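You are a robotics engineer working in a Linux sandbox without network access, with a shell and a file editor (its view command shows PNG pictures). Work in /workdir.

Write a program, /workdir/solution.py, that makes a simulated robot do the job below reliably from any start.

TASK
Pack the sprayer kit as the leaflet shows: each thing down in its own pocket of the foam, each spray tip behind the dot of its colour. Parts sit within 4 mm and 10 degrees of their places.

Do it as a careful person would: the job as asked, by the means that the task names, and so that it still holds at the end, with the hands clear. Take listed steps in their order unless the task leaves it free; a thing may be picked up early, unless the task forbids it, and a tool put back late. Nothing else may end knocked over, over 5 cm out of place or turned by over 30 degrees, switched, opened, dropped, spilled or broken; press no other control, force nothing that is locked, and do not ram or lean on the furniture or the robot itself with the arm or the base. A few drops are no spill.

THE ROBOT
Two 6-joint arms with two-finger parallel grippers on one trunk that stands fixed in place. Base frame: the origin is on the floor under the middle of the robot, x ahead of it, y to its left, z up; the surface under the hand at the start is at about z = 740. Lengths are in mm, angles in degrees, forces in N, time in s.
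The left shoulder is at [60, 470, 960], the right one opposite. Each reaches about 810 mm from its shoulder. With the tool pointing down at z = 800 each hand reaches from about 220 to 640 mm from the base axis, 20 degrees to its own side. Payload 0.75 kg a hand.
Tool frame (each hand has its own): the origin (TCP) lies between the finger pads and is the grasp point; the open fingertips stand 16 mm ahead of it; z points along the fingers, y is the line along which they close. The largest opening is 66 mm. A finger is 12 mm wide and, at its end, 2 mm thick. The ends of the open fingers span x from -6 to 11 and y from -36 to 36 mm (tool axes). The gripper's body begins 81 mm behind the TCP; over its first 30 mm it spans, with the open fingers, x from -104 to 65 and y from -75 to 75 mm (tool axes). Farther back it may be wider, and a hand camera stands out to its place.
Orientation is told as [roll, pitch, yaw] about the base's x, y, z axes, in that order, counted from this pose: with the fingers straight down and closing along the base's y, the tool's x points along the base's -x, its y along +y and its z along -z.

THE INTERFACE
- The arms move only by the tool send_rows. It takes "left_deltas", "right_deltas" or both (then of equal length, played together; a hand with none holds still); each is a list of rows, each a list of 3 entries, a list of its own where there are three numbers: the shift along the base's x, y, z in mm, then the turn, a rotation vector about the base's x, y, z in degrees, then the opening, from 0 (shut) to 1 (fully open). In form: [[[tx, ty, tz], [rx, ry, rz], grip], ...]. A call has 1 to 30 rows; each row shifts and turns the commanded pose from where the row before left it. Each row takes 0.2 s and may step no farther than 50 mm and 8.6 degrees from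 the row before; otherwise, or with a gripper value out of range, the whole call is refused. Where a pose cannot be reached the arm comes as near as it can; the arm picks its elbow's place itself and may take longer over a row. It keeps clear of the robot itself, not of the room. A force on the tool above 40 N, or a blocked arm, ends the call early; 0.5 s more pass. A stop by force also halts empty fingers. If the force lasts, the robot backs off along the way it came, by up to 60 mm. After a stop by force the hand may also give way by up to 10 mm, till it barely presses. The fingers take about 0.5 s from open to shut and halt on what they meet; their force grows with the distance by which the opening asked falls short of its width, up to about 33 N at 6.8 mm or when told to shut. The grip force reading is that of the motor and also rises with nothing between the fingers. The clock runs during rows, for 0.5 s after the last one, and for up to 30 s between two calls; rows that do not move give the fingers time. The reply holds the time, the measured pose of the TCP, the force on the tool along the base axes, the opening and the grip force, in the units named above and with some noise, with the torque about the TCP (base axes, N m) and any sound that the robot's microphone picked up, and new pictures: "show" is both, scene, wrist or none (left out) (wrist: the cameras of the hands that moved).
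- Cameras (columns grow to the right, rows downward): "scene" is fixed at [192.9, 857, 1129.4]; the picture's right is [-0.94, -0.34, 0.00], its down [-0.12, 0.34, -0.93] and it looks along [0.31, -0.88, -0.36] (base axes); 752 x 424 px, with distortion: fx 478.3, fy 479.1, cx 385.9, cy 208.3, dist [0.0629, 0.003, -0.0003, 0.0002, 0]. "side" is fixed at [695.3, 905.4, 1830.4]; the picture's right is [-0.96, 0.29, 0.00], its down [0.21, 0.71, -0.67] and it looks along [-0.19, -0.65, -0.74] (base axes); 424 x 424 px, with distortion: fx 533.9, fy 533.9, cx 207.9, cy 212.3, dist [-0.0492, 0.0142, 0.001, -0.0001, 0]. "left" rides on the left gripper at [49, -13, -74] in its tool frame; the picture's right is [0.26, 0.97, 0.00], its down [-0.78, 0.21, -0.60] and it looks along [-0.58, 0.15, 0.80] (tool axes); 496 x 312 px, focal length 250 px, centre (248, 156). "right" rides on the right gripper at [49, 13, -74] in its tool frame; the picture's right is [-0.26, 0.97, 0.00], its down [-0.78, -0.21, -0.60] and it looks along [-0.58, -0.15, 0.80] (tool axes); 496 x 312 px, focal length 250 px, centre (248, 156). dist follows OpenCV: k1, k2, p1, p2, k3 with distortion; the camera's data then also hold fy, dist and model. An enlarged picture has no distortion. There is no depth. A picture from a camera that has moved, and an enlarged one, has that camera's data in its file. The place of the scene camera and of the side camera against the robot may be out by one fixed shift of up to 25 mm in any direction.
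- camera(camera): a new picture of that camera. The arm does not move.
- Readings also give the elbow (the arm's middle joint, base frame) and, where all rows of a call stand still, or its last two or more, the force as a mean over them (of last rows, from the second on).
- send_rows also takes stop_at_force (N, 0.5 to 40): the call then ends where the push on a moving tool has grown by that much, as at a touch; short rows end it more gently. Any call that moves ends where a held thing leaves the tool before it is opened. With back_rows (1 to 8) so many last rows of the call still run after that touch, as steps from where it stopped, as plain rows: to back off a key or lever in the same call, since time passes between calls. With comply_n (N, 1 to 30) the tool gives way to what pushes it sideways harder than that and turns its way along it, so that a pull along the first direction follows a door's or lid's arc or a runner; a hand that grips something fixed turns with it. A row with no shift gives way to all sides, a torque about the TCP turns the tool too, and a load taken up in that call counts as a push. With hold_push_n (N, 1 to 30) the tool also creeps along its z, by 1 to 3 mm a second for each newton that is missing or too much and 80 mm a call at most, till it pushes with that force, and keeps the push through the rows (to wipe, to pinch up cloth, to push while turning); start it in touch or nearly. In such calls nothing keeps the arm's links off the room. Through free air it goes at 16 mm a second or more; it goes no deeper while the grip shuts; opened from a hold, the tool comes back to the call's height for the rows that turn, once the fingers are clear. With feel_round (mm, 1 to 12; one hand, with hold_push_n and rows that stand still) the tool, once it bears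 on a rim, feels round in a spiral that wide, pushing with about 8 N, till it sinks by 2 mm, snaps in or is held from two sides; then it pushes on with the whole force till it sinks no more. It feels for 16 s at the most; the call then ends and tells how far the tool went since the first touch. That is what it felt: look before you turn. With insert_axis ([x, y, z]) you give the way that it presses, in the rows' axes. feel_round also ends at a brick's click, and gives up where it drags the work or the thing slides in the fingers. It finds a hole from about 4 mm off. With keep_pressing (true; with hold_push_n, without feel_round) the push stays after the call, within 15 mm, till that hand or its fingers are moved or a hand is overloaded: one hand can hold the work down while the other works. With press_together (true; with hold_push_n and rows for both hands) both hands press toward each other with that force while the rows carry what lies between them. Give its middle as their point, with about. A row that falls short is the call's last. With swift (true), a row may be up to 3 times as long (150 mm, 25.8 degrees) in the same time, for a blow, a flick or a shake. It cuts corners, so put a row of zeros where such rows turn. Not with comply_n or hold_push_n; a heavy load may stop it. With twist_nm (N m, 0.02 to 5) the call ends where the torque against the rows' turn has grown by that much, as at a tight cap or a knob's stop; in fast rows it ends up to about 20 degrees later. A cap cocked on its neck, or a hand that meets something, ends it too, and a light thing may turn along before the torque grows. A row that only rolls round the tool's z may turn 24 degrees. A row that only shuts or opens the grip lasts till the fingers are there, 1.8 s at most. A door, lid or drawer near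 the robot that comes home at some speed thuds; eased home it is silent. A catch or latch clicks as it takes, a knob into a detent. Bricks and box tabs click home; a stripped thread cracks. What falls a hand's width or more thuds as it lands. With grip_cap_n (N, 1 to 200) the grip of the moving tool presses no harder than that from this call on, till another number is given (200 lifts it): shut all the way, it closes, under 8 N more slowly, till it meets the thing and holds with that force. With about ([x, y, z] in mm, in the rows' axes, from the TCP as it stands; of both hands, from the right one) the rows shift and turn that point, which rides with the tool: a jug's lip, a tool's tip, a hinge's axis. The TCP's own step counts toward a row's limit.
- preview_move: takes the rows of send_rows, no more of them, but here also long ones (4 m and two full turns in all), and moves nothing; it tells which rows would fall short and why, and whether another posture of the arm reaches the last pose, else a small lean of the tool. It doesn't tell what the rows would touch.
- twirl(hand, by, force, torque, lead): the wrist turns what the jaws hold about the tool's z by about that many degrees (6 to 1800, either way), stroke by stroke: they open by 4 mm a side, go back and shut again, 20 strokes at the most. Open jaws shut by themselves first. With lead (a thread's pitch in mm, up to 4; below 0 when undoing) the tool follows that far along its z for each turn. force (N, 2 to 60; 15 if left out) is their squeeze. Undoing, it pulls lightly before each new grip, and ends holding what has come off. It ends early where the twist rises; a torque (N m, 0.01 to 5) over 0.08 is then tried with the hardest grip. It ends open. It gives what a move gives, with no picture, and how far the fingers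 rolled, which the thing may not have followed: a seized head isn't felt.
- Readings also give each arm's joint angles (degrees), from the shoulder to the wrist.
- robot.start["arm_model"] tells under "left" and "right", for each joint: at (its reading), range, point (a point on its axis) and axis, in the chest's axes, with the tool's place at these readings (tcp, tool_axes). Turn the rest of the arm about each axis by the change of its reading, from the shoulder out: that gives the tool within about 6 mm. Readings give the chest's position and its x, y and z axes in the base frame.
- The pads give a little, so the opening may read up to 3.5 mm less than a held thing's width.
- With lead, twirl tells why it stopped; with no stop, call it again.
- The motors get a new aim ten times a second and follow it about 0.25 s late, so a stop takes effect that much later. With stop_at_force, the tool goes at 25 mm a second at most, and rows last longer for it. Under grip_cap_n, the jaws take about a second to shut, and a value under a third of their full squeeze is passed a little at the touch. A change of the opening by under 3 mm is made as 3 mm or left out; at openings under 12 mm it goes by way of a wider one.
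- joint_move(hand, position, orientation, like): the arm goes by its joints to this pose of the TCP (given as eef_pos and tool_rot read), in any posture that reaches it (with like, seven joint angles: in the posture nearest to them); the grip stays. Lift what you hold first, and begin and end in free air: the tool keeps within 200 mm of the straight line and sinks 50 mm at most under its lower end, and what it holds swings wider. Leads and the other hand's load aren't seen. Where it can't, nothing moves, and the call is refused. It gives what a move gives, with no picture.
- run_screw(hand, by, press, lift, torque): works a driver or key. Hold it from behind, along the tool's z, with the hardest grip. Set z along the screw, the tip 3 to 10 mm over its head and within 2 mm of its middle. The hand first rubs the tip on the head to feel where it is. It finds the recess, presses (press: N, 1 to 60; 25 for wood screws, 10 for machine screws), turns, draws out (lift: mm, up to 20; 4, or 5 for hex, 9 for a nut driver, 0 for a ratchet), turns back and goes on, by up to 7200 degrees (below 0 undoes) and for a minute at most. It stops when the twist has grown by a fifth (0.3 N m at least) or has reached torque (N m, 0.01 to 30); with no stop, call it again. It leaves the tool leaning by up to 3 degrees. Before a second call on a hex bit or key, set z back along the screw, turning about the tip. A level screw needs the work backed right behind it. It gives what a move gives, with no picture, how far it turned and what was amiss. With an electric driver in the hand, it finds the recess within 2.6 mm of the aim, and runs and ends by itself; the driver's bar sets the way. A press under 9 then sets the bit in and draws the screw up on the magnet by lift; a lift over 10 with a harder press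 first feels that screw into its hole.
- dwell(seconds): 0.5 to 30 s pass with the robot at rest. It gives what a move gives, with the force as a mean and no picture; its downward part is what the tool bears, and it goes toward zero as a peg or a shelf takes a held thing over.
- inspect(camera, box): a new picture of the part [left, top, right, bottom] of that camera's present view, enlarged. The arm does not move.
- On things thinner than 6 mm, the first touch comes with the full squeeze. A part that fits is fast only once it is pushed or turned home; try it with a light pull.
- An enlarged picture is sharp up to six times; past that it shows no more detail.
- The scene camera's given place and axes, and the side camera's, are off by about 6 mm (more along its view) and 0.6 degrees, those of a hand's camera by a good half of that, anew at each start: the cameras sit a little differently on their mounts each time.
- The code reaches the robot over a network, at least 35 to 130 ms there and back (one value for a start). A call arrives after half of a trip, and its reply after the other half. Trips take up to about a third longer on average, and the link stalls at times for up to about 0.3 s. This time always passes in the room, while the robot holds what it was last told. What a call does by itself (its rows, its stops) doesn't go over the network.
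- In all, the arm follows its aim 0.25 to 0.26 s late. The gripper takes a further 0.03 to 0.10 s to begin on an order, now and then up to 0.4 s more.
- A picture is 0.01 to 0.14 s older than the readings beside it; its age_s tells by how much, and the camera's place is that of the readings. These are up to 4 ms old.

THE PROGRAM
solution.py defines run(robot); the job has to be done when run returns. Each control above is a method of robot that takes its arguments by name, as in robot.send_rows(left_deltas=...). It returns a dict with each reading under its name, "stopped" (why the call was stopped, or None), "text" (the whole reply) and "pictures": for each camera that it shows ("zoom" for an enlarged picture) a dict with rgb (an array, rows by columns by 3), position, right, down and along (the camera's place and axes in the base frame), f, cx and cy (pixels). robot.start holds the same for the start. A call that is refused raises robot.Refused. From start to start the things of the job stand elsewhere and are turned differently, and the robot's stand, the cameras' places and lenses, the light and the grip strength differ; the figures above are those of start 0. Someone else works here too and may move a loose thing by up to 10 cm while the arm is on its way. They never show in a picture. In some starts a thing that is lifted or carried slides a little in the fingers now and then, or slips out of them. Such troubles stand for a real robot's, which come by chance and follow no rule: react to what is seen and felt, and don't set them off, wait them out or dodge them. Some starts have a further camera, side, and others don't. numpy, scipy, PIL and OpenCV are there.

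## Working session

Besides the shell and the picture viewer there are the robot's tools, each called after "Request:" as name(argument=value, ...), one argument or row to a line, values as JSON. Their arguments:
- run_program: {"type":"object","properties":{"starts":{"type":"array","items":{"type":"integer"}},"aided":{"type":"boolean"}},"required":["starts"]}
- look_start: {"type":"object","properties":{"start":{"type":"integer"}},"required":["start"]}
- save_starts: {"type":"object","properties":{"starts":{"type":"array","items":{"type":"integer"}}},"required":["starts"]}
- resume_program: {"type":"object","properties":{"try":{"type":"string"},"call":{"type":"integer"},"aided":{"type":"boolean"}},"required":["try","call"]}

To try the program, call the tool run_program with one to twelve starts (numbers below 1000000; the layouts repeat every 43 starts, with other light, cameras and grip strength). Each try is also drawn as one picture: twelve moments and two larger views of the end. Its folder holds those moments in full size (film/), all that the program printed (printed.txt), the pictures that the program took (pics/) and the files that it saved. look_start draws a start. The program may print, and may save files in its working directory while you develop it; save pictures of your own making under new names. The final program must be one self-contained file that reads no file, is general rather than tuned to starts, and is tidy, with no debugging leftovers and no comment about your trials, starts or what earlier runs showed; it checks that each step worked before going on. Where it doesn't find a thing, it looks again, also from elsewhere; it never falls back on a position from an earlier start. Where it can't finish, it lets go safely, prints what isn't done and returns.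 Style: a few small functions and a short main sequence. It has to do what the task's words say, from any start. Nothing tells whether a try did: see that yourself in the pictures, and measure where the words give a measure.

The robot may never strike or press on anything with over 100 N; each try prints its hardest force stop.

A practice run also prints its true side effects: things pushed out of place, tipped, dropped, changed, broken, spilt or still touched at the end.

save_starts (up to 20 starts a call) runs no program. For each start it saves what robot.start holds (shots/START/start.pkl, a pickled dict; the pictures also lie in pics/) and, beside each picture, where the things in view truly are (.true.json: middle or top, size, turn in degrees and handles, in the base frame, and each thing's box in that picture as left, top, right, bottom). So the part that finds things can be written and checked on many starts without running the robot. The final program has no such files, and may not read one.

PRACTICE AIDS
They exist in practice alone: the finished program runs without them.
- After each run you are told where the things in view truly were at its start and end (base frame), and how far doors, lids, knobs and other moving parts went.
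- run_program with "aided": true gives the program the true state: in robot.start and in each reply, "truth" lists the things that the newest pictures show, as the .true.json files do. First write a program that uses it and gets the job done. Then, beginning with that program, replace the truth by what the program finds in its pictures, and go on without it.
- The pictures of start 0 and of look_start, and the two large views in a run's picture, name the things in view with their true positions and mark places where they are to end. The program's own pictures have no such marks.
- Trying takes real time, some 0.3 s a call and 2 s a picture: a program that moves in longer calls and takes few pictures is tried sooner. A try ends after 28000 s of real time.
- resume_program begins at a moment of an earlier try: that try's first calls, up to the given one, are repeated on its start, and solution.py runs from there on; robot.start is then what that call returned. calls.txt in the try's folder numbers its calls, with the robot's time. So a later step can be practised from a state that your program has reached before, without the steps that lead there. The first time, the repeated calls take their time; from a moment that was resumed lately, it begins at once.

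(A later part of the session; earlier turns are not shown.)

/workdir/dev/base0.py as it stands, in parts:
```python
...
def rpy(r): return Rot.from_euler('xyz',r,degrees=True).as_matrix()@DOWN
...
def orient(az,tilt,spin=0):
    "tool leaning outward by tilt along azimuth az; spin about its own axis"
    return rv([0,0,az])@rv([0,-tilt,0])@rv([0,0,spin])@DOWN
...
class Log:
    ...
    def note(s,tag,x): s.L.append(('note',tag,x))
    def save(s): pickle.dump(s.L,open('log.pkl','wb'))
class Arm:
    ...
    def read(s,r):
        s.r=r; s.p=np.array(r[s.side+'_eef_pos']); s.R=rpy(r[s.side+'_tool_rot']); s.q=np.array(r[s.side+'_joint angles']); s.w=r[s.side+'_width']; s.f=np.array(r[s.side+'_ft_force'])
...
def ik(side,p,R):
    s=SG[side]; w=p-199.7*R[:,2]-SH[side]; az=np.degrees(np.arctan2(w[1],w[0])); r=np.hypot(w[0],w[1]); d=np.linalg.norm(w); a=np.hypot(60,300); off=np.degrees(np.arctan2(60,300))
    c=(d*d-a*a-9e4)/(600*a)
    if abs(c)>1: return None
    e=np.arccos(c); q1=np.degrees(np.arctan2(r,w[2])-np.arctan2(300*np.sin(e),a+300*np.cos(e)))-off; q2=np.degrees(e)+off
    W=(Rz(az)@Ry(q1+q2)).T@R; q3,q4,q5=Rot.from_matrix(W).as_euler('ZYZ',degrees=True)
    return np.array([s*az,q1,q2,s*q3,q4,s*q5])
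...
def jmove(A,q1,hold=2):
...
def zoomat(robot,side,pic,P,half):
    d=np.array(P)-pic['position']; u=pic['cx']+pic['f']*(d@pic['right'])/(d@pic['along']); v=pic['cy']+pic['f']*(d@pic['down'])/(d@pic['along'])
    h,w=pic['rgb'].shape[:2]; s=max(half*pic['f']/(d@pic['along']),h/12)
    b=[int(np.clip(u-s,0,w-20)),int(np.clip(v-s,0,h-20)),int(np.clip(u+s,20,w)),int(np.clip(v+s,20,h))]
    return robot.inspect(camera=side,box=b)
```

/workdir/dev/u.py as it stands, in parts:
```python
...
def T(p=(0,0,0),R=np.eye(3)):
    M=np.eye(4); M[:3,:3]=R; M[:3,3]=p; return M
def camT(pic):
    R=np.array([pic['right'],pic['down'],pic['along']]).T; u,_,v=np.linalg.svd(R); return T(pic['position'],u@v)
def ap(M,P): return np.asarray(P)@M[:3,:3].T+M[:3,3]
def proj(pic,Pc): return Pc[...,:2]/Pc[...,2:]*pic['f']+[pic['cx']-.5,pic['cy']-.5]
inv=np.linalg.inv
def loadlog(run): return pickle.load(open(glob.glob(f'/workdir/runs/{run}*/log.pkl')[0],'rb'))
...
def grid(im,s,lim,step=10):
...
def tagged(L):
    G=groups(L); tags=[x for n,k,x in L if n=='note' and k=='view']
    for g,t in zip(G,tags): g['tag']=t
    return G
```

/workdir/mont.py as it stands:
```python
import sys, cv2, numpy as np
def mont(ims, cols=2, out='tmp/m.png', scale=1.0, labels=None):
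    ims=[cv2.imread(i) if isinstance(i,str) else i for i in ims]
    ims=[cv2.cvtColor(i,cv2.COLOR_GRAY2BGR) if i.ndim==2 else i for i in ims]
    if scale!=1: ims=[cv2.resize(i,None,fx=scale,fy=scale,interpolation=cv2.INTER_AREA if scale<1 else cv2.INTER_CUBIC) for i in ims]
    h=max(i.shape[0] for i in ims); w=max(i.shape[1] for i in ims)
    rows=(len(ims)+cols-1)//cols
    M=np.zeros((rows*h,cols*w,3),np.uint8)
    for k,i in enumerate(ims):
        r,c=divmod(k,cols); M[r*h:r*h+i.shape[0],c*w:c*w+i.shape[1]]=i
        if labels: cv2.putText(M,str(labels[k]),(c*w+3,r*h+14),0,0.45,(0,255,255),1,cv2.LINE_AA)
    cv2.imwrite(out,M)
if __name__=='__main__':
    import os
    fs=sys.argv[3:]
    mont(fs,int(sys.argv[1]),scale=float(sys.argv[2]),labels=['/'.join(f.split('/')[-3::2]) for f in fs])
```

View /workdir/tmp/m.png

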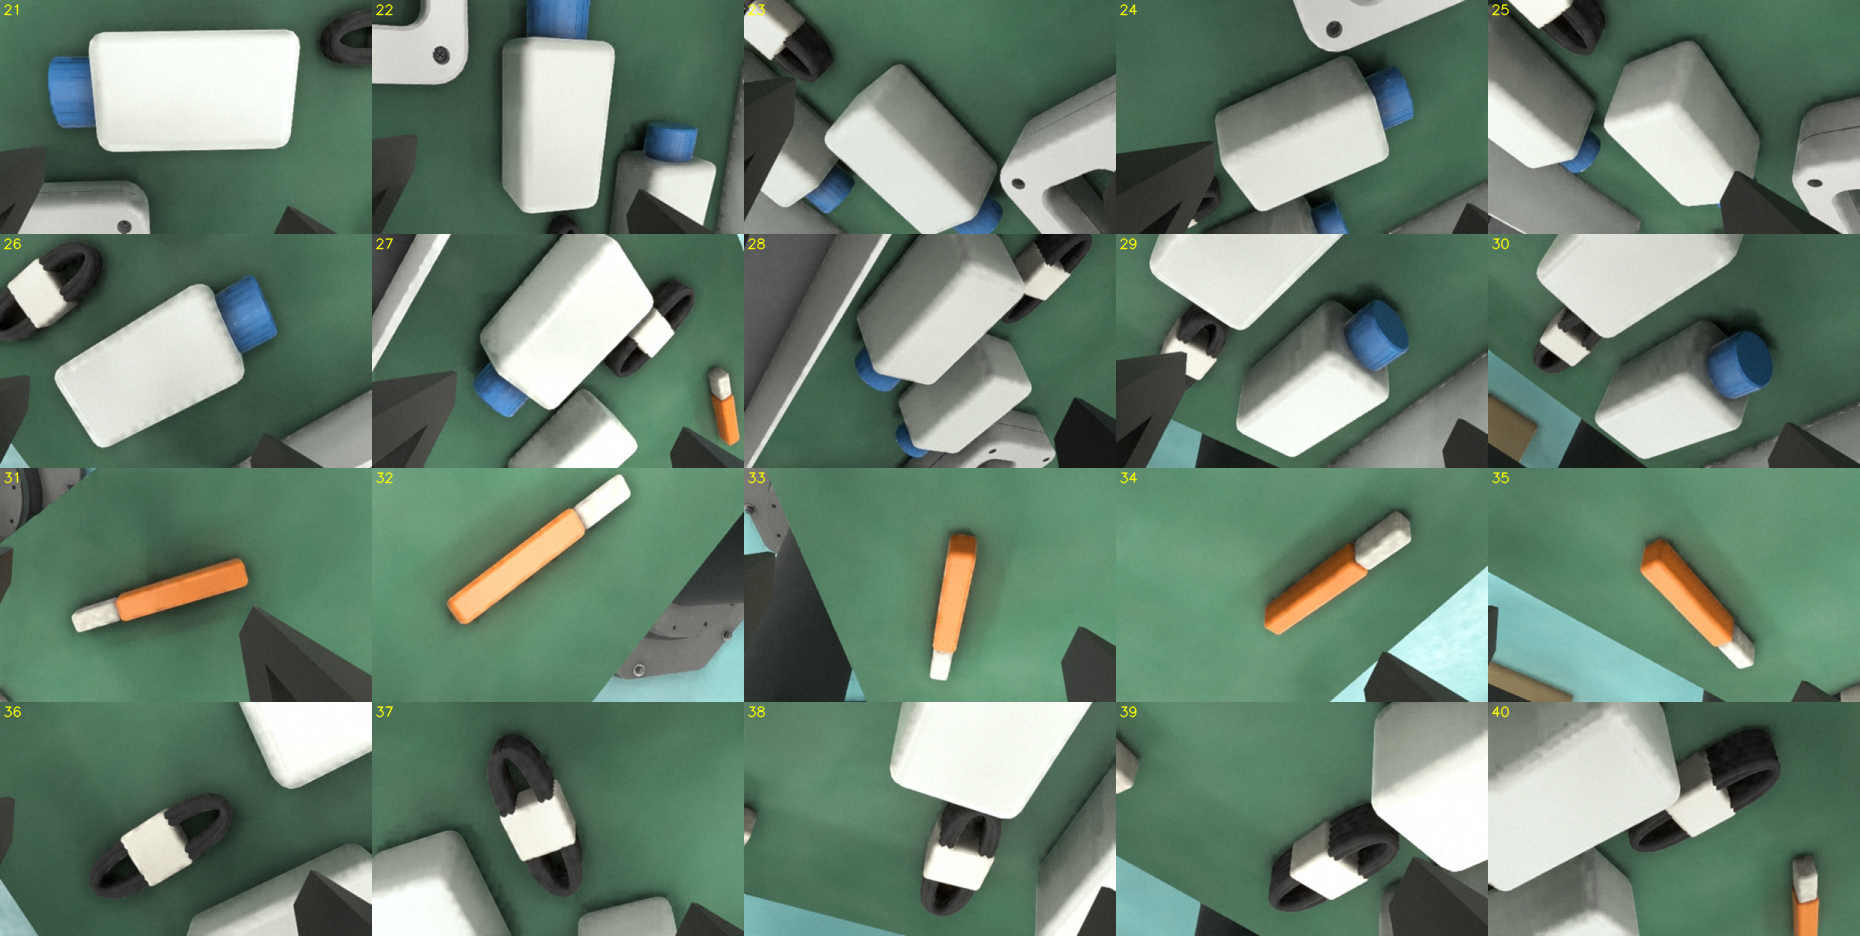

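```bash
cd /workdir && cat > dev/e8.py <<'E'
def run(robot):
    robot=Log(robot); s='left'; A=Arm(robot,s)
    sc=robot.start['pictures']['scene']; p=np.array([440,130,900.]); d=p-sc['position']; az=np.degrees(np.arctan2(d[1],d[0]))
    for yaw,g in ((az,1),(az,.28),(az+90,.28),(az+90,1),(az+135,1),(az+45,1)):
        A.g=g; jmove(A,ik(s,p,orient(yaw,0)),hold=6)
        robot.note('view',(yaw,g))
        pic=robot.camera(camera='scene')['pictures']['scene']
        zoomat(robot,'scene',pic,A.p+[0,0,90],130); zoomat(robot,'scene',pic,A.p+[0,0,30],65)
    robot.save()
E
cat dev/base0.py dev/e8.py > solution.py
```

```text
(no output)
```

Request:
run_program(
  starts=[0],
  aided=true,
)

```text
start 0: the program ran to its end; ended at 29 s after 24 calls; force stops 0; side effects: none; picture: runs/013_start0/film.png
truly, at the start (base frame, mm): kit box middle [547.0, -60.0, 772.0], turned -93.0 degrees; cordless sprayer middle [619.0, 277.0, 764.0], turned -92.0 degrees; refill bottle middle [559.0, 225.0, 762.0], turned -91.0 degrees; refill bottle middle [437.0, 178.0, 762.0], turned -94.0 degrees; cleaning brush middle [414.0, 431.0, 748.0], turned -43.0 degrees; spare battery middle [616.0, -283.0, 749.0], turned -21.0 degrees; banded cable hank middle [427.0, 291.0, 749.0], turned 113.0 degrees; small funnel middle [686.0, -536.0, 762.0], turned 39.0 degrees; dosing cup middle [581.0, -620.0, 761.0], turned 8.0 degrees; charging adaptor middle [602.0, -446.0, 761.0], turned 17.0 degrees; spray tip middle [515.0, -412.0, 755.0], turned -61.0 degrees; spray tip middle [510.0, -362.0, 755.0], turned -106.0 degrees; spray tip middle [547.0, -291.0, 755.0], turned 32.0 degrees; spare filter middle [354.0, -545.0, 756.0], turned 91.0 degrees; spare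 filter middle [613.0, -373.0, 756.0], turned -116.0 degrees; kitting board middle [428.0, -410.0, 746.0], turned -90.0 degrees
truly, at the end (base frame, mm): kit box middle [547.0, -60.0, 772.0], turned -93.0 degrees; cordless sprayer middle [619.0, 277.0, 764.0], turned -92.0 degrees; refill bottle middle [559.0, 225.0, 762.0], turned -91.0 degrees; refill bottle middle [437.0, 178.0, 762.0], turned -94.0 degrees; cleaning brush middle [414.0, 431.0, 748.0], turned -43.0 degrees; spare battery middle [616.0, -283.0, 749.0], turned -21.0 degrees; banded cable hank middle [427.0, 291.0, 749.0], turned 113.0 degrees; small funnel middle [686.0, -536.0, 762.0], turned 39.0 degrees; dosing cup middle [581.0, -620.0, 761.0], turned 8.0 degrees; charging adaptor middle [602.0, -446.0, 761.0], turned 17.0 degrees; spray tip middle [515.0, -412.0, 755.0], turned -61.0 degrees; spray tip middle [510.0, -362.0, 755.0], turned -106.0 degrees; spray tip middle [547.0, -291.0, 755.0], turned 32.0 degrees; spare filter middle [354.0, -545.0, 756.0], turned 91.0 degrees; spare filter middle [613.0, -373.0, 756.0], turned -116.0 degrees; kitting board middle [428.0, -410.0, 746.0], turned -90.0 degrees
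```

```bash
cd /workdir && python - <<'E'
import sys; sys.path.insert(0,'dev')
from u import *
exec(open('dev/base0.py').read())
L=loadlog('013'); G=tagged(L); ims=[]
for g in G:
    p=g['pics'][1]; r=g['read']; Tt=T(r['left_eef_pos'],rpy(r['left_tool_rot'])); im=p['rgb'][...,::-1].copy()
    im=(255*(im/255.)**.6).astype(np.uint8)
    u=proj(p,ap(inv(camT(p))@Tt,[[0,0,0],[50,0,0],[0,50,0],[0,0,-81]])).astype(int)
    for k,c in zip((1,2,3),((0,0,255),(0,255,0),(255,0,0))): cv2.line(im,tuple(u[0]),tuple(u[k]),c,1)
    ims.append(im[:,130:-130])
mont(ims,3,'tmp/m.png',1.2)
E
```

```text
(no output)
```

View /workdir/tmp/m.png

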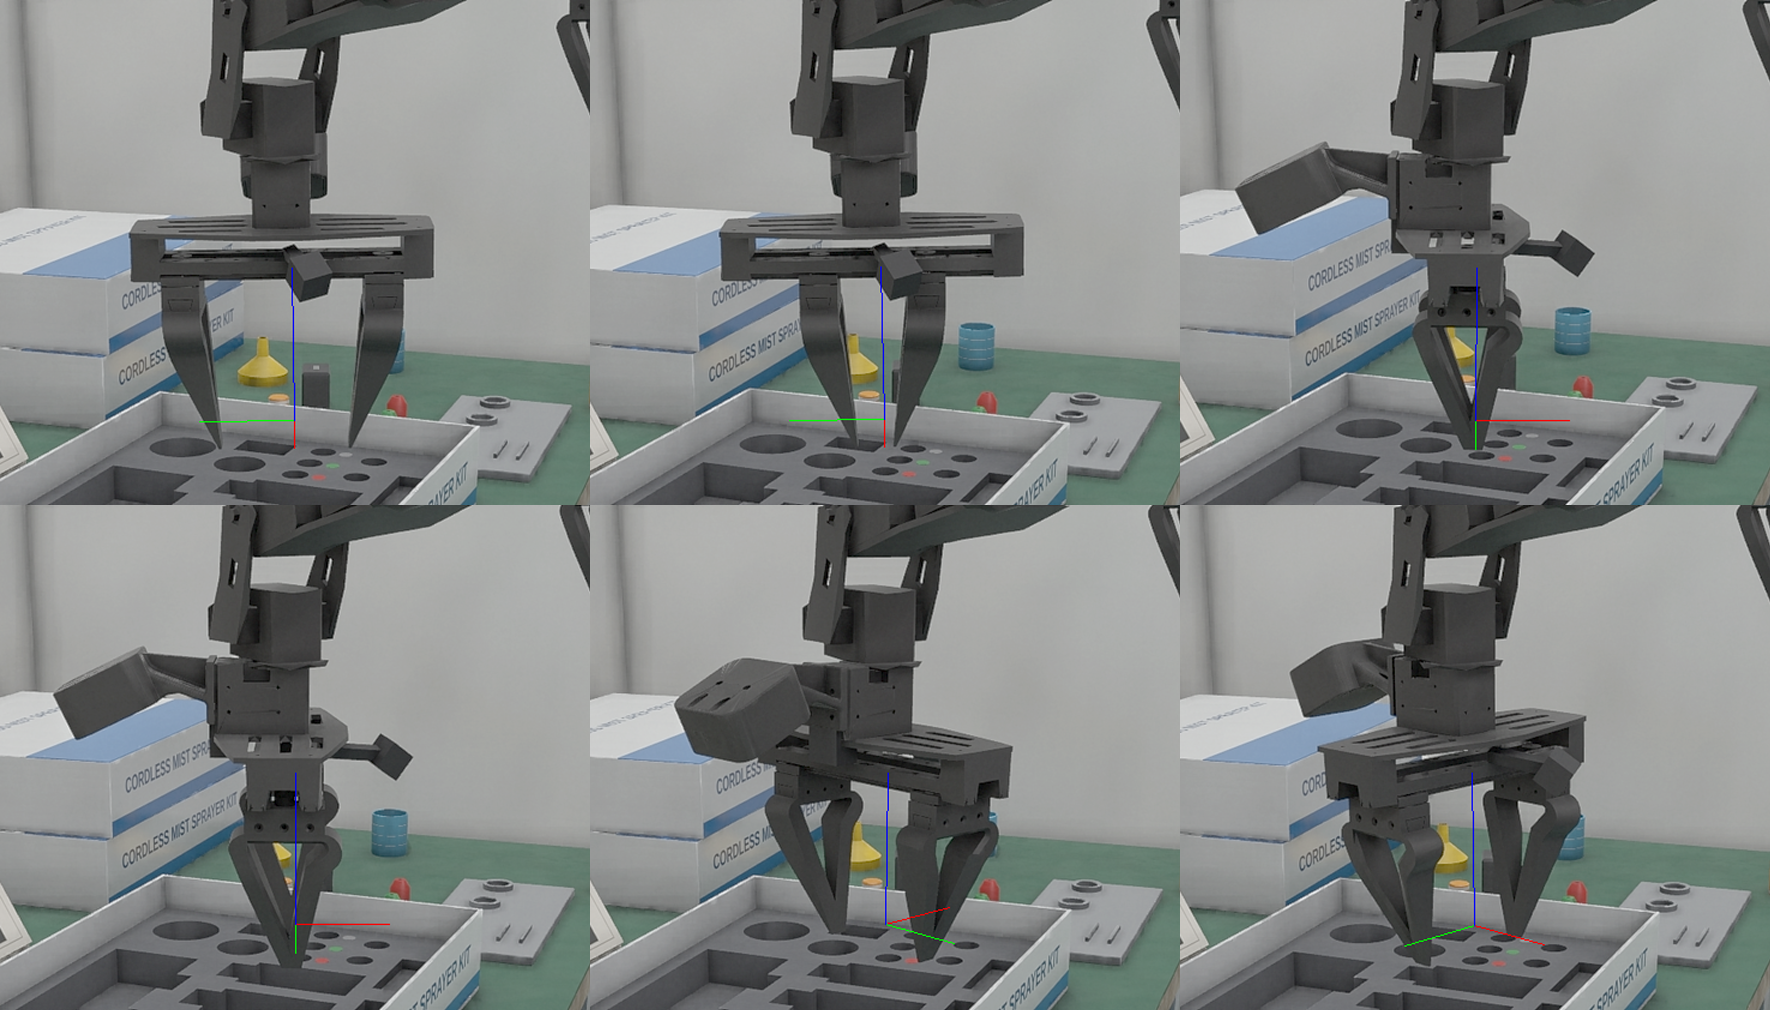

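```bash
cd /workdir && python - <<'E'
import json,glob,numpy as np
for s in range(20):
    th={}
    for f in glob.glob(f'shots/{s}/pics/*.true.json'):
        for t in json.load(open(f))['things']: th[(t['name'],tuple(t['centre']))]=t
    th=list(th.values()); big=[t for t in th if t['name'] in('kit box','kitting board') or t['name'] not in 'cordless sprayer,refill bottle,cleaning brush,spare battery,banded cable hank,small funnel,dosing cup,charging adaptor,spray tip,spare filter'.split(',')]
    parts=[t for t in th if t not in big]; c=np.array([t['centre'] for t in parts])
    print(s,len(parts),'x %d..%d y %d..%d'%(c[:,0].min(),c[:,0].max(),c[:,1].min(),c[:,1].max()),' | '.join('%s %d,%d,%d y%d'%(t['name'].split()[-1],*t['centre'],t['yaw'])+(str(t['size']) if s<2 and 'kit' not in t['name'] else '') for t in big))
E
python mont.py 5 0.85 $(for i in 1 2 3 4 5 6 7 8 9 10 11 12 13 14 15 16 17 18 19 0; do echo shots/$i/pics/000_side.png; done)
```

```text
0 14 x 354..686 y -620..431 box 547,-60,772 y-93 | board 428,-410,746 y-90
1 14 x 242..543 y -516..517 box 423,24,772 y-90 | board 265,-297,746 y-96
2 14 x 298..622 y -674..386 box 396,-131,772 y-88 | board 328,-460,746 y-90
3 14 x 245..604 y -558..354 box 407,-79,772 y-85 | board 319,-429,746 y-90
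4 14 x 296..658 y -604..366 box 487,-28,772 y2 | board 378,-410,746 y-90
5 14 x 247..605 y -524..402 box 483,-81,772 y-89 | board 340,-453,746 y-105
6 14 x 293..655 y -471..401 box 454,9,772 y-87 | board 391,-317,746 y-81
7 14 x 357..669 y -482..510 box 482,4,772 y-94 | board 378,-310,746 y-90
8 14 x 202..539 y -523..492 box 389,19,772 y82 | board 278,-310,746 y-90
9 14 x 268..598 y -460..485 box 445,-2,772 y-89 | board 328,-310,746 y-90
10 14 x 280..617 y -516..455 box 425,-27,772 y-89 | board 328,-360,746 y-90
11 14 x 320..644 y -456..544 box 511,13,772 y-92 | board 378,-310,746 y-90
12 14 x 311..612 y -441..483 box 406,-39,772 y-97 | board 327,-366,746 y-91
13 14 x 376..685 y -524..433 box 542,-7,772 y-91 | board 417,-322,746 y-87
14 14 x 245..622 y -661..320 box 412,-122,772 y-92 | board 328,-460,746 y-90
15 14 x 378..686 y -450..426 box 547,33,772 y89 | board 440,-315,746 y-96
16 14 x 411..691 y -531..301 box 619,-82,772 y-87 | board 478,-410,746 y-90
17 14 x 266..592 y -608..392 box 457,-88,772 y-81 | board 328,-410,746 y-90
18 14 x 301..608 y -628..337 box 392,-147,772 y-89 | board 328,-460,746 y-90
19 14 x 334..598 y -492..438 box 496,19,772 y-89 | board 368,-350,746 y-94
```

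View /workdir/tmp/m.png

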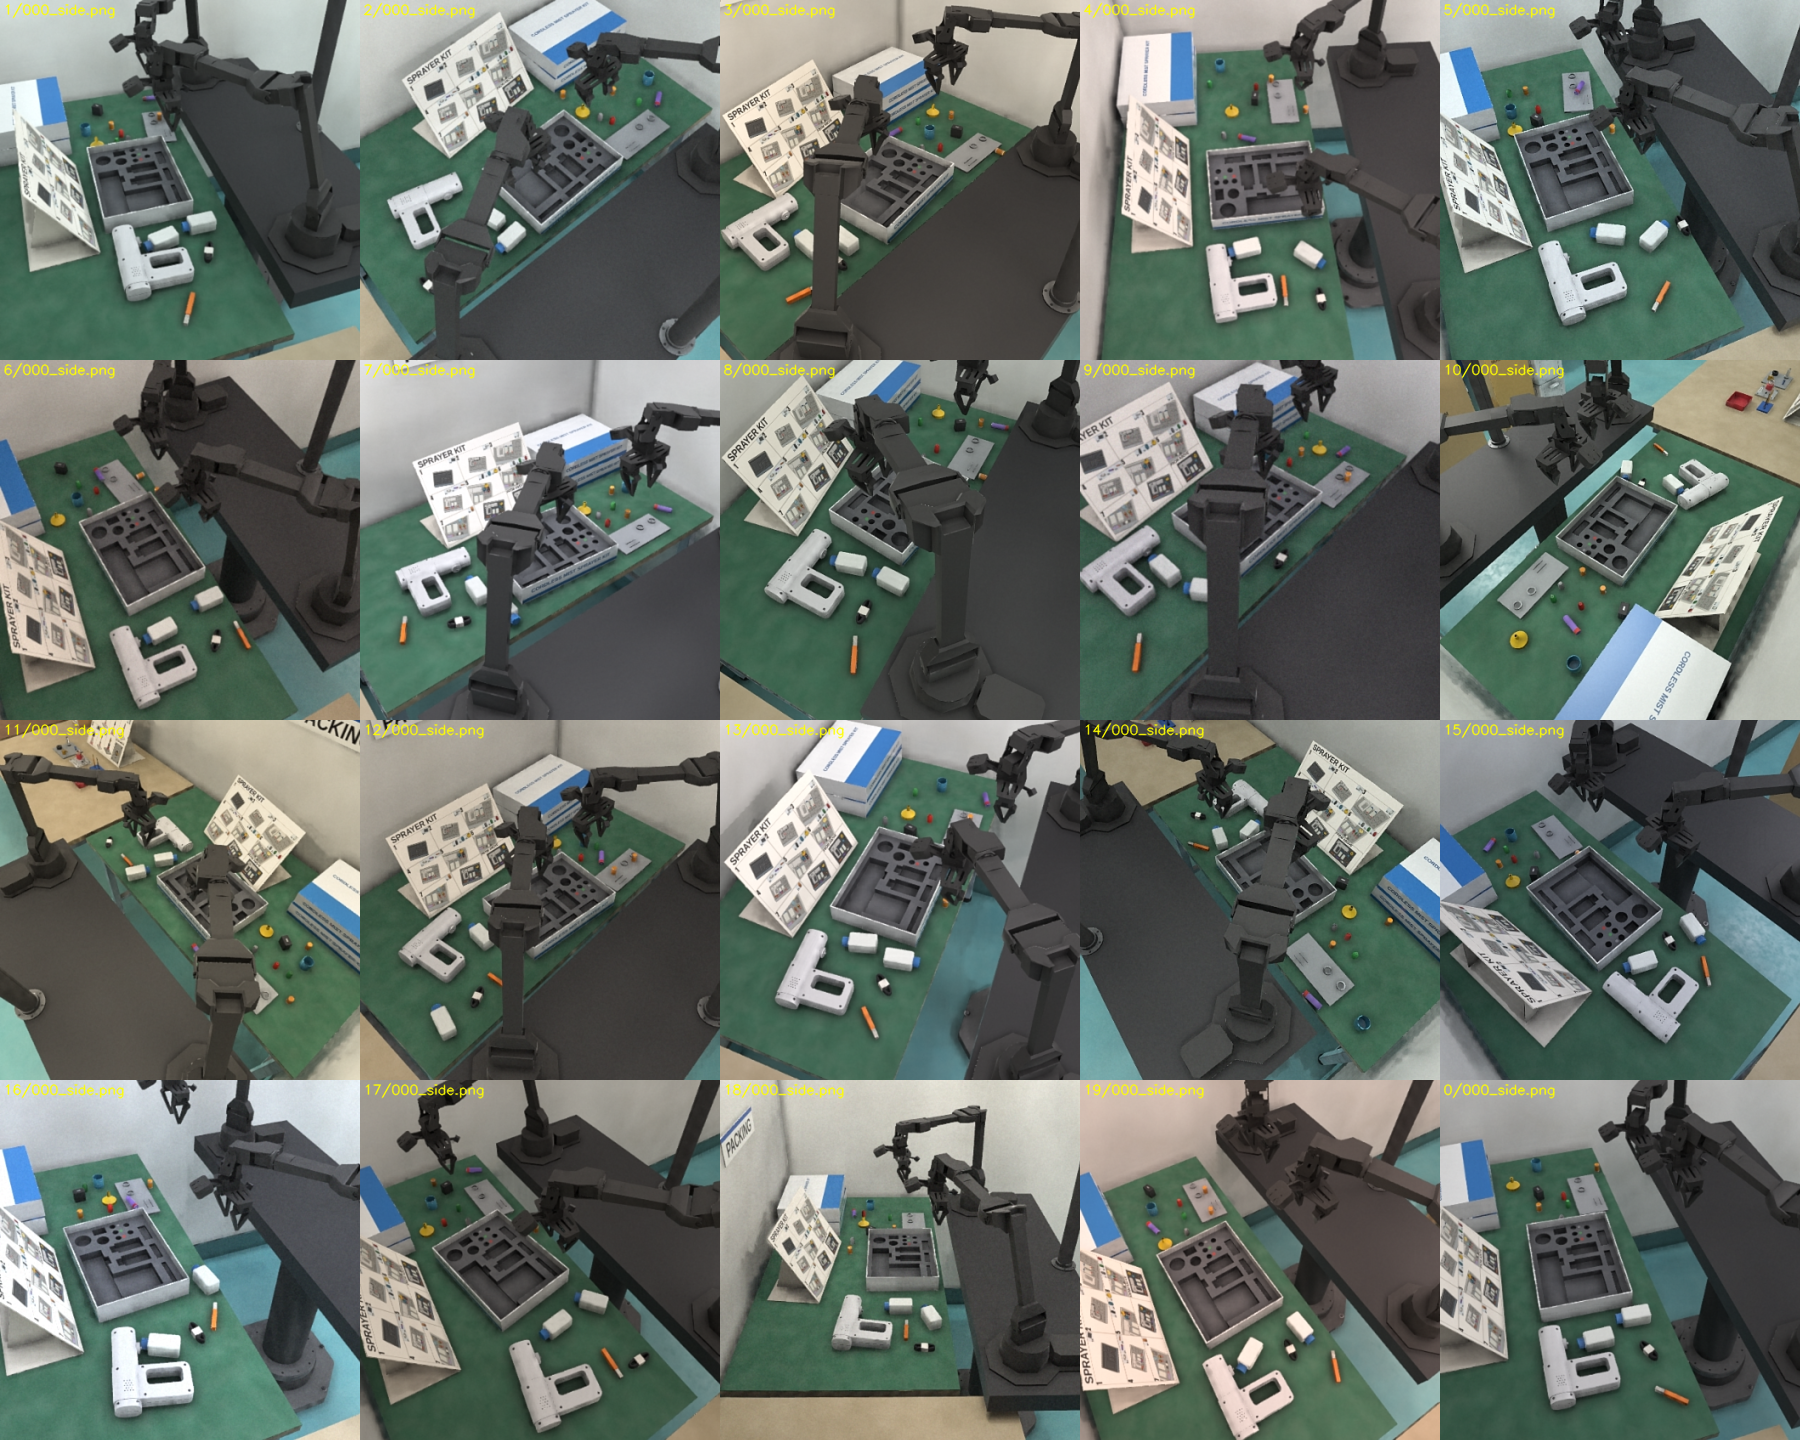

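```bash
cd /workdir && cat > tmp/p1.py <<'E'
import sys; sys.path.insert(0,'dev')
from u import *
ims=[]
for z in (800,830):
  for s in (5,18,10,14):
    p=pickle.load(open(f'shots/{s}/start.pkl','rb'))['pictures']['side']
    lim=(-100,400,-750,750); sc=.6
    X,Y=np.meshgrid(np.arange(lim[0],lim[1],1/sc),np.arange(lim[3],lim[2],-1/sc)); P=ap(inv(camT(p)),np.dstack([X,Y,0*X+z])); n=P[...,:2]/P[...,2:]; r2=(n**2).sum(-1,keepdims=True); d=p['dist']
    q=(n*(1+d[0]*r2+d[1]*r2**2)*p['f']+[p['cx']-.5,p['cy']-.5]).astype(np.float32)
    im=cv2.remap(p['rgb'][...,::-1].copy(),q[...,0],q[...,1],cv2.INTER_CUBIC); im=(255*(im/255.)**.6).astype(np.uint8)
    ims.append(grid(im,sc,lim,50)[:,60:])
mont(ims,8,'tmp/m.png',.9)
E
python tmp/p1.py
```

```text
(no output)
```

View /workdir/tmp/m.png

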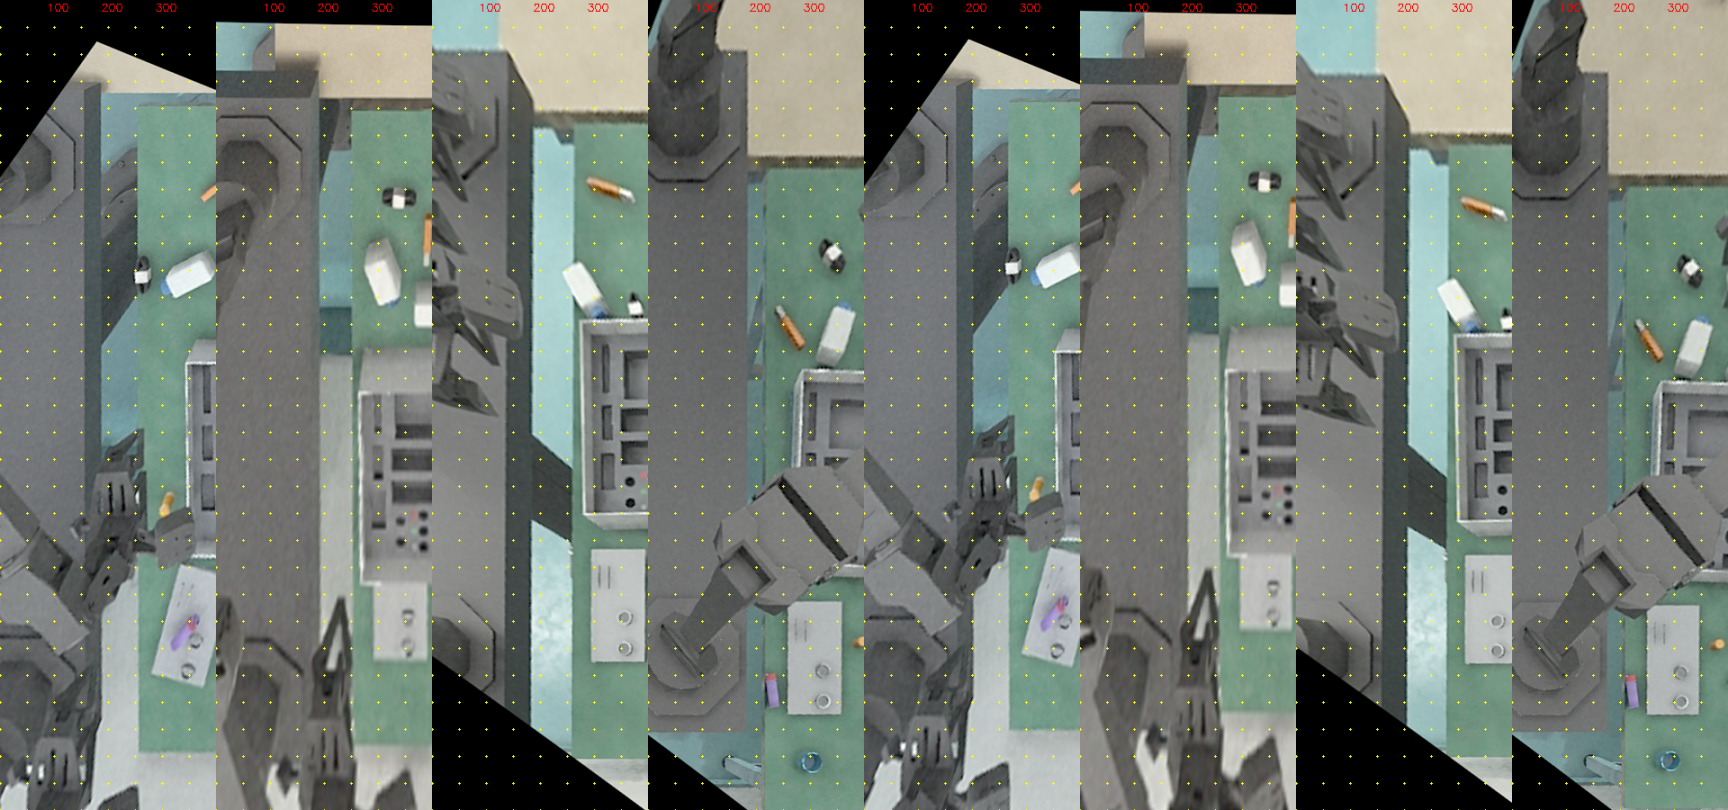

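```bash
cd /workdir && cat > dev/truth.py <<'E'
import json,glob,numpy as np
def things(s):
    th={}
    for f in sorted(glob.glob(f'/workdir/shots/{s}/pics/*.true.json')):
        for t in json.load(open(f))['things']: th[(t['name'],tuple(t['centre']))]=t
    return list(th.values())
E
python - <<'E'
import sys; sys.path.insert(0,'dev')
from truth import *
for s in range(20):
    print(s,[(t['name'].split()[-1],[int(c) for c in t['centre']],int(t['yaw']),t['tilt'],t['foot_top_z'][0]) for t in things(s) if t['name']!='cordless sprayer' and (t['tilt']!=0 or abs(t['foot_top_z'][0]-740)>.5)],[(t['centre'],t['yaw'],t['tilt']) for t in things(s) if t['name']=='cordless sprayer'])
print(sorted({(t['name'],tuple(t['size'])) for s in range(20) for t in things(s)}))
E
```

```text
0 [] [([619.0, 277.0, 764.0], -92.0, 3)]
1 [('filter', [251, -335, 764], -69, 0, 748.0)] [([453.0, 343.0, 764.0], -91.0, 3)]
2 [] [([522.0, 246.0, 764.0], -103.0, 3)]
3 [('filter', [245, -490, 749], -91, 90, 737.0)] [([521.0, 282.0, 764.0], -93.0, 3)]
4 [('filter', [412, -511, 764], -162, 0, 748.0)] [([582.0, 291.0, 764.0], -84.0, 3)]
5 [('battery', [330, -456, 757], 50, 0, 748.0)] [([568.0, 275.0, 764.0], -90.0, 3)]
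6 [('battery', [451, -378, 757], -87, 0, 748.0), ('filter', [314, -311, 749], 97, 90, 737.0)] [([567.0, 352.0, 764.0], -92.0, 3)]
7 [] [([569.0, 343.0, 764.0], -97.0, 3)]
8 [('filter', [202, -225, 749], -91, 90, 736.0)] [([468.0, 355.0, 764.0], -90.0, 3)]
9 [('filter', [315, -335, 764], 152, 0, 748.0)] [([523.0, 355.0, 764.0], -89.0, 3)]
10 [] [([532.0, 334.0, 764.0], -109.0, 3)]
11 [] [([558.0, 389.0, 764.0], -94.0, 3)]
12 [('filter', [325, -425, 764], 98, 0, 748.0), ('filter', [339, -317, 764], 65, 0, 748.0)] [([528.0, 315.0, 764.0], -82.0, 3)]
13 [('filter', [406, -379, 764], -72, 0, 748.0)] [([611.0, 356.0, 764.0], -85.0, 3)]
14 [] [([532.0, 243.0, 764.0], -88.0, 3)]
15 [('filter', [437, -178, 749], -6, 90, 736.0)] [([609.0, 362.0, 764.0], -84.0, 3)]
16 [('battery', [507, -368, 757], 101, 0, 748.0)] [([661.0, 301.0, 764.0], -103.0, 3)]
17 [] [([515.0, 305.0, 764.0], -103.0, 3)]
18 [] [([520.0, 236.0, 764.0], -96.0, 3)]
19 [('filter', [378, -265, 764], 92, 0, 748.0), ('filter', [349, -375, 764], -137, 0, 748.0)] [([577.0, 354.0, 764.0], -93.0, 3)]
[('banded cable hank', (68.0, 24.0, 18.0)), ('charging adaptor', (26.0, 40.0, 42.0)), ('cleaning brush', (90.0, 12.0, 16.0)), ('cordless sprayer', (222.0, 185.0, 54.0)), ('dosing cup', (37.0, 37.0, 42.0)), ('kit box', (358.0, 268.0, 64.0)), ('kitting board', (220.0, 105.0, 13.0)), ('refill bottle', (44.0, 98.0, 44.0)), ('small funnel', (50.0, 50.0, 44.0)), ('spare battery', (65.0, 18.0, 18.0)), ('spare filter', (18.0, 18.0, 32.0)), ('spray tip', (18.0, 18.0, 31.0))]
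```

```bash
cd /workdir && cat > dev/m0_head.py <<'E'
"""Pack the sprayer kit as its leaflet shows. Lengths are in mm, angles in degrees."""
import itertools

import cv2
import numpy as np
from scipy.ndimage import map_coordinates
from scipy.optimize import least_squares
from scipy.spatial import ConvexHull
from scipy.spatial.transform import Rotation

TABLE = 740.0
UP = np.array([0.0, 0.0, 1.0])
inv, norm = np.linalg.inv, np.linalg.norm


class Trouble(Exception):
    """A step did not work."""


# ---------------------------------------------------------------- poses, as 4 x 4 matrices

def pose(shift=(0, 0, 0), turn=(0, 0, 0)):
    """The pose with this origin and this rotation vector."""
    m = np.eye(4)
    m[:3, :3] = Rotation.from_rotvec(np.array(turn, float), degrees=True).as_matrix()
    m[:3, 3] = shift
    return m


def turn_of(m):
    return Rotation.from_matrix(m[:3, :3]).as_rotvec(degrees=True)


def spin(degrees):
    return pose(turn=(0, 0, degrees))


def raised(m, height):
    return pose((0, 0, height)) @ m


def carry(m, points):
    """The points, given in the frame m, in the frame that m is given in."""
    return np.asarray(points, float) @ m[..., :3, :3].swapaxes(-1, -2) + m[..., None, :3, 3]


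def unit(v):
    return v / np.maximum(norm(v, axis=-1, keepdims=True), 1e-9)

E
cat > dev/m1_arm.py <<'E'

# ---------------------------------------------------------------- the arms

SHOULDER = {"left": np.array([60.0, 470, 960]), "right": np.array([60.0, -470, 960])}
UPPER_ARM, FOREARM, HAND = np.array([60.0, 0, 300]), 300.0, 199.7
FINGERS_DOWN = pose(turn=(0, 180, 0))
OPEN = 66.0


def tool_pose(side, q):
    """Forward kinematics."""
    upper = pose(SHOULDER[side], (0, 0, q[0])) @ pose(turn=(0, q[1], 0))
    fore = upper @ pose(UPPER_ARM, (0, q[2], 0)) @ spin(q[3])
    return fore @ pose((0, 0, FOREARM), (0, q[4], 0)) @ pose((0, 0, HAND), (0, 0, q[5]))


def joints_for(side, tool):
    """Inverse kinematics for one pose or many; NaN where the arm is too short."""
    x, y, z = np.moveaxis(tool[..., :3, 3] - HAND * tool[..., :3, 2] - SHOULDER[side], -1, 0)
    a, crook = norm(UPPER_ARM), np.arctan2(UPPER_ARM[0], UPPER_ARM[2])
    with np.errstate(invalid="ignore"):
        bend = np.arccos((x * x + y * y + z * z - a * a - FOREARM ** 2) / (2 * a * FOREARM))
    waist = np.arctan2(y, x)
    lean = np.arctan2(np.hypot(x, y), z) - np.arctan2(FOREARM * np.sin(bend), a + FOREARM * np.cos(bend))
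    c, s, cw, sw = np.cos(lean + bend), np.sin(lean + bend), np.cos(waist), np.sin(waist)
    fore = np.moveaxis(np.array([[c * cw, c * sw, -s], [-sw, cw, 0 * c], [s * cw, s * sw, c]]), (0, 1), (-2, -1))
    w = fore @ tool[..., :3, :3]
    wrist = (np.arctan2(w[..., 1, 2], w[..., 0, 2]), np.arccos(np.clip(w[..., 2, 2], -1, 1)),
             np.arctan2(w[..., 2, 1], -w[..., 2, 0]))
    return np.degrees(np.stack([waist, lean - crook, bend + crook, *wrist], -1))


def camera_pose(picture):
    axes = np.array([picture["right"], picture["down"], picture["along"]]).T
    return pose(picture["position"], Rotation.from_matrix(axes).as_rotvec(degrees=True))


class Arm:
    """One arm under closed-loop control of its joints.

    The motors' aim has to lead each joint by its sag and, while it moves, by its friction.
    The true angles differ from the readings by constant offsets, which calibrate() finds."""

    CLOSE_ENOUGH = np.array([0.04, 0.05, 0.06, 0.15, 0.12, 0.3])

    def __init__(self, robot, side):
        self.robot, self.side = robot, side
        self.read(robot.start)
        self.mount = inv(tool_pose(side, self.q)) @ camera_pose(robot.start["pictures"][side])
        self.lens = self.mount.copy()
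        self.offsets, self.sag, self.friction = np.zeros(6), np.zeros(6), np.zeros(6)
        self.aim, self.opening = self.q.copy(), OPEN

    def read(self, reply):
        turn = Rotation.from_euler("xyz", reply[self.side + "_tool_rot"], degrees=True).as_rotvec(degrees=True)
        self.q = joints_for(self.side, pose(reply[self.side + "_eef_pos"], turn) @ FINGERS_DOWN)
        self.width = reply[self.side + "_width"]

    @property
    def tool(self):
        return tool_pose(self.side, self.q + self.offsets)

    def joints(self, tool):
        return joints_for(self.side, tool) - self.offsets

    def send(self, aims):
        """Play these motor aims, one row each unless the step is too long for one."""
        rows, last = [], tool_pose(self.side, self.aim)
        for aim in aims:
            this = tool_pose(self.side, aim)
            shift, turn = (this - last)[:3, 3], turn_of(this @ inv(last))
            n = int(max(norm(shift) / 48, norm(turn) / 8.4)) + 1
            rows += [[(shift / n).tolist(), (turn / n).tolist(), self.opening / OPEN]] * n
            last = this
        for first in range(0, len(rows), 30):
            reply = self.robot.send_rows(**{self.side + "_deltas": rows[first:first + 30]})
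            self.read(reply)
            if reply["stopped"]:
                self.aim = self.q.copy()
                raise Trouble(f"the {self.side} arm was stopped: {reply['stopped']}")
        self.aim = aims[-1]

    def step(self, target):
        """One smooth move of the joints; what it falls short by corrects the next one."""
        way = target - self.q
        push = np.sign(way) * (abs(way) > self.CLOSE_ENOUGH)
        n = int(np.sqrt(np.max(abs(way) * [1, 1, 1, 0.6, 0.6, 0.4])) * 2.5) + 1
        shares = 0.5 - 0.5 * np.cos(np.minimum(np.arange(1, n + 2) / n, 1) * np.pi)
        self.send(self.q + self.sag + push * self.friction + np.outer(shares, way))
        self.sag += (target - self.q) * np.where(abs(way) > 2, 1, 0.7 * abs(push))

    def learn_friction(self):
        """Come to the same angles from both sides: friction is half of the difference."""
        middle, rests = self.aim, []
        for sign in (1, -1):
            self.send(middle + sign * np.outer([1, 2, 3, 4, 4, 3, 2, 1.2, 0.6, 0.2, 0, 0], [1, 1, -1, 1, 1, 1]))
            rests.append(self.q)
        self.friction, self.sag = abs(rests[0] - rests[1]) / 2, middle - np.mean(rests, 0)

    def jump(self, q):
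        """Let the robot find its own way to these angles; after it, the aim is known exactly."""
        tool = tool_pose(self.side, q)
        angles = Rotation.from_matrix((tool @ FINGERS_DOWN)[:3, :3]).as_euler("xyz", degrees=True)
        self.read(self.robot.joint_move(hand=self.side, position=tool[:3, 3].tolist(), orientation=angles.tolist()))
        self.aim = q

E
cat > dev/t1.py <<'E'
import pickle
def run(robot):
    np.set_printoptions(precision=2,suppress=True,linewidth=200)
    rng=np.random.default_rng(1); out=[]
    A=Arm(robot,'right'); s='right'
    A.jump(joints_for(s,pose((350,-450,1000))@FINGERS_DOWN)); A.learn_friction(); print(A.friction,A.sag)
    for k in range(14):
        while 1:
            p=np.array([rng.uniform(300,600),rng.uniform(-550,0),rng.uniform(870,880)]); 
            Tg=pose(p,(0,0,rng.uniform(-180,180)))@pose(turn=(0,rng.uniform(-30,30),0))@FINGERS_DOWN; q=joints_for(s,Tg)
            if q[2]>35 and abs(q[5])<160 and 15<q[4]<115: break
        A.step(A.joints(raised(Tg,45))); e=[A.tool[:3,3]-raised(Tg,45)[:3,3]]; eq=[]
        if k>=10:
            f0=A.friction; A.aim; A.learn_friction(); print('   fr',A.friction,A.sag); A.friction=f0
        for h in (30,20,13,8,5,3,3,3,0,-3,-6):
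            A.step(A.joints(raised(Tg,h))); e.append(A.tool[:3,3]-raised(Tg,h)[:3,3]); eq.append(A.q-A.joints(raised(Tg,h)))
        e=np.array(e); print(q.round(0),' '.join('%.1f'%x for x in np.hypot(e[:,0],e[:,1])),'|',' '.join('%.1f'%x for x in e[:,2])); out.append((q,e,eq))
        A.step(A.joints(raised(Tg,80)))
    pickle.dump(out,open('ctl.pkl','wb'))
E
cat dev/m0_head.py dev/m1_arm.py dev/t1.py > solution.py && python - <<'E'
exec(open('solution.py').read())
q=np.array([20,10,80,15,70,-100.]); print(joints_for('left',tool_pose('left',q)), joints_for('left',np.array([tool_pose('left',q)]*2)).shape)
print(tool_pose('right',[50.5,9.2,82.6,0,88.8,50.4]).round(2))
E
```

```text
[  20.   10.   80.   15.   70. -100.] (2, 6)
[[-1.00000e+00 -0.00000e+00 -1.00000e-02  3.17580e+02]
 [-0.00000e+00  1.00000e+00 -1.00000e-02 -1.57530e+02]
 [ 1.00000e-02 -1.00000e-02 -1.00000e+00  1.03744e+03]
 [ 0.00000e+00  0.00000e+00  0.00000e+00  1.00000e+00]]
```

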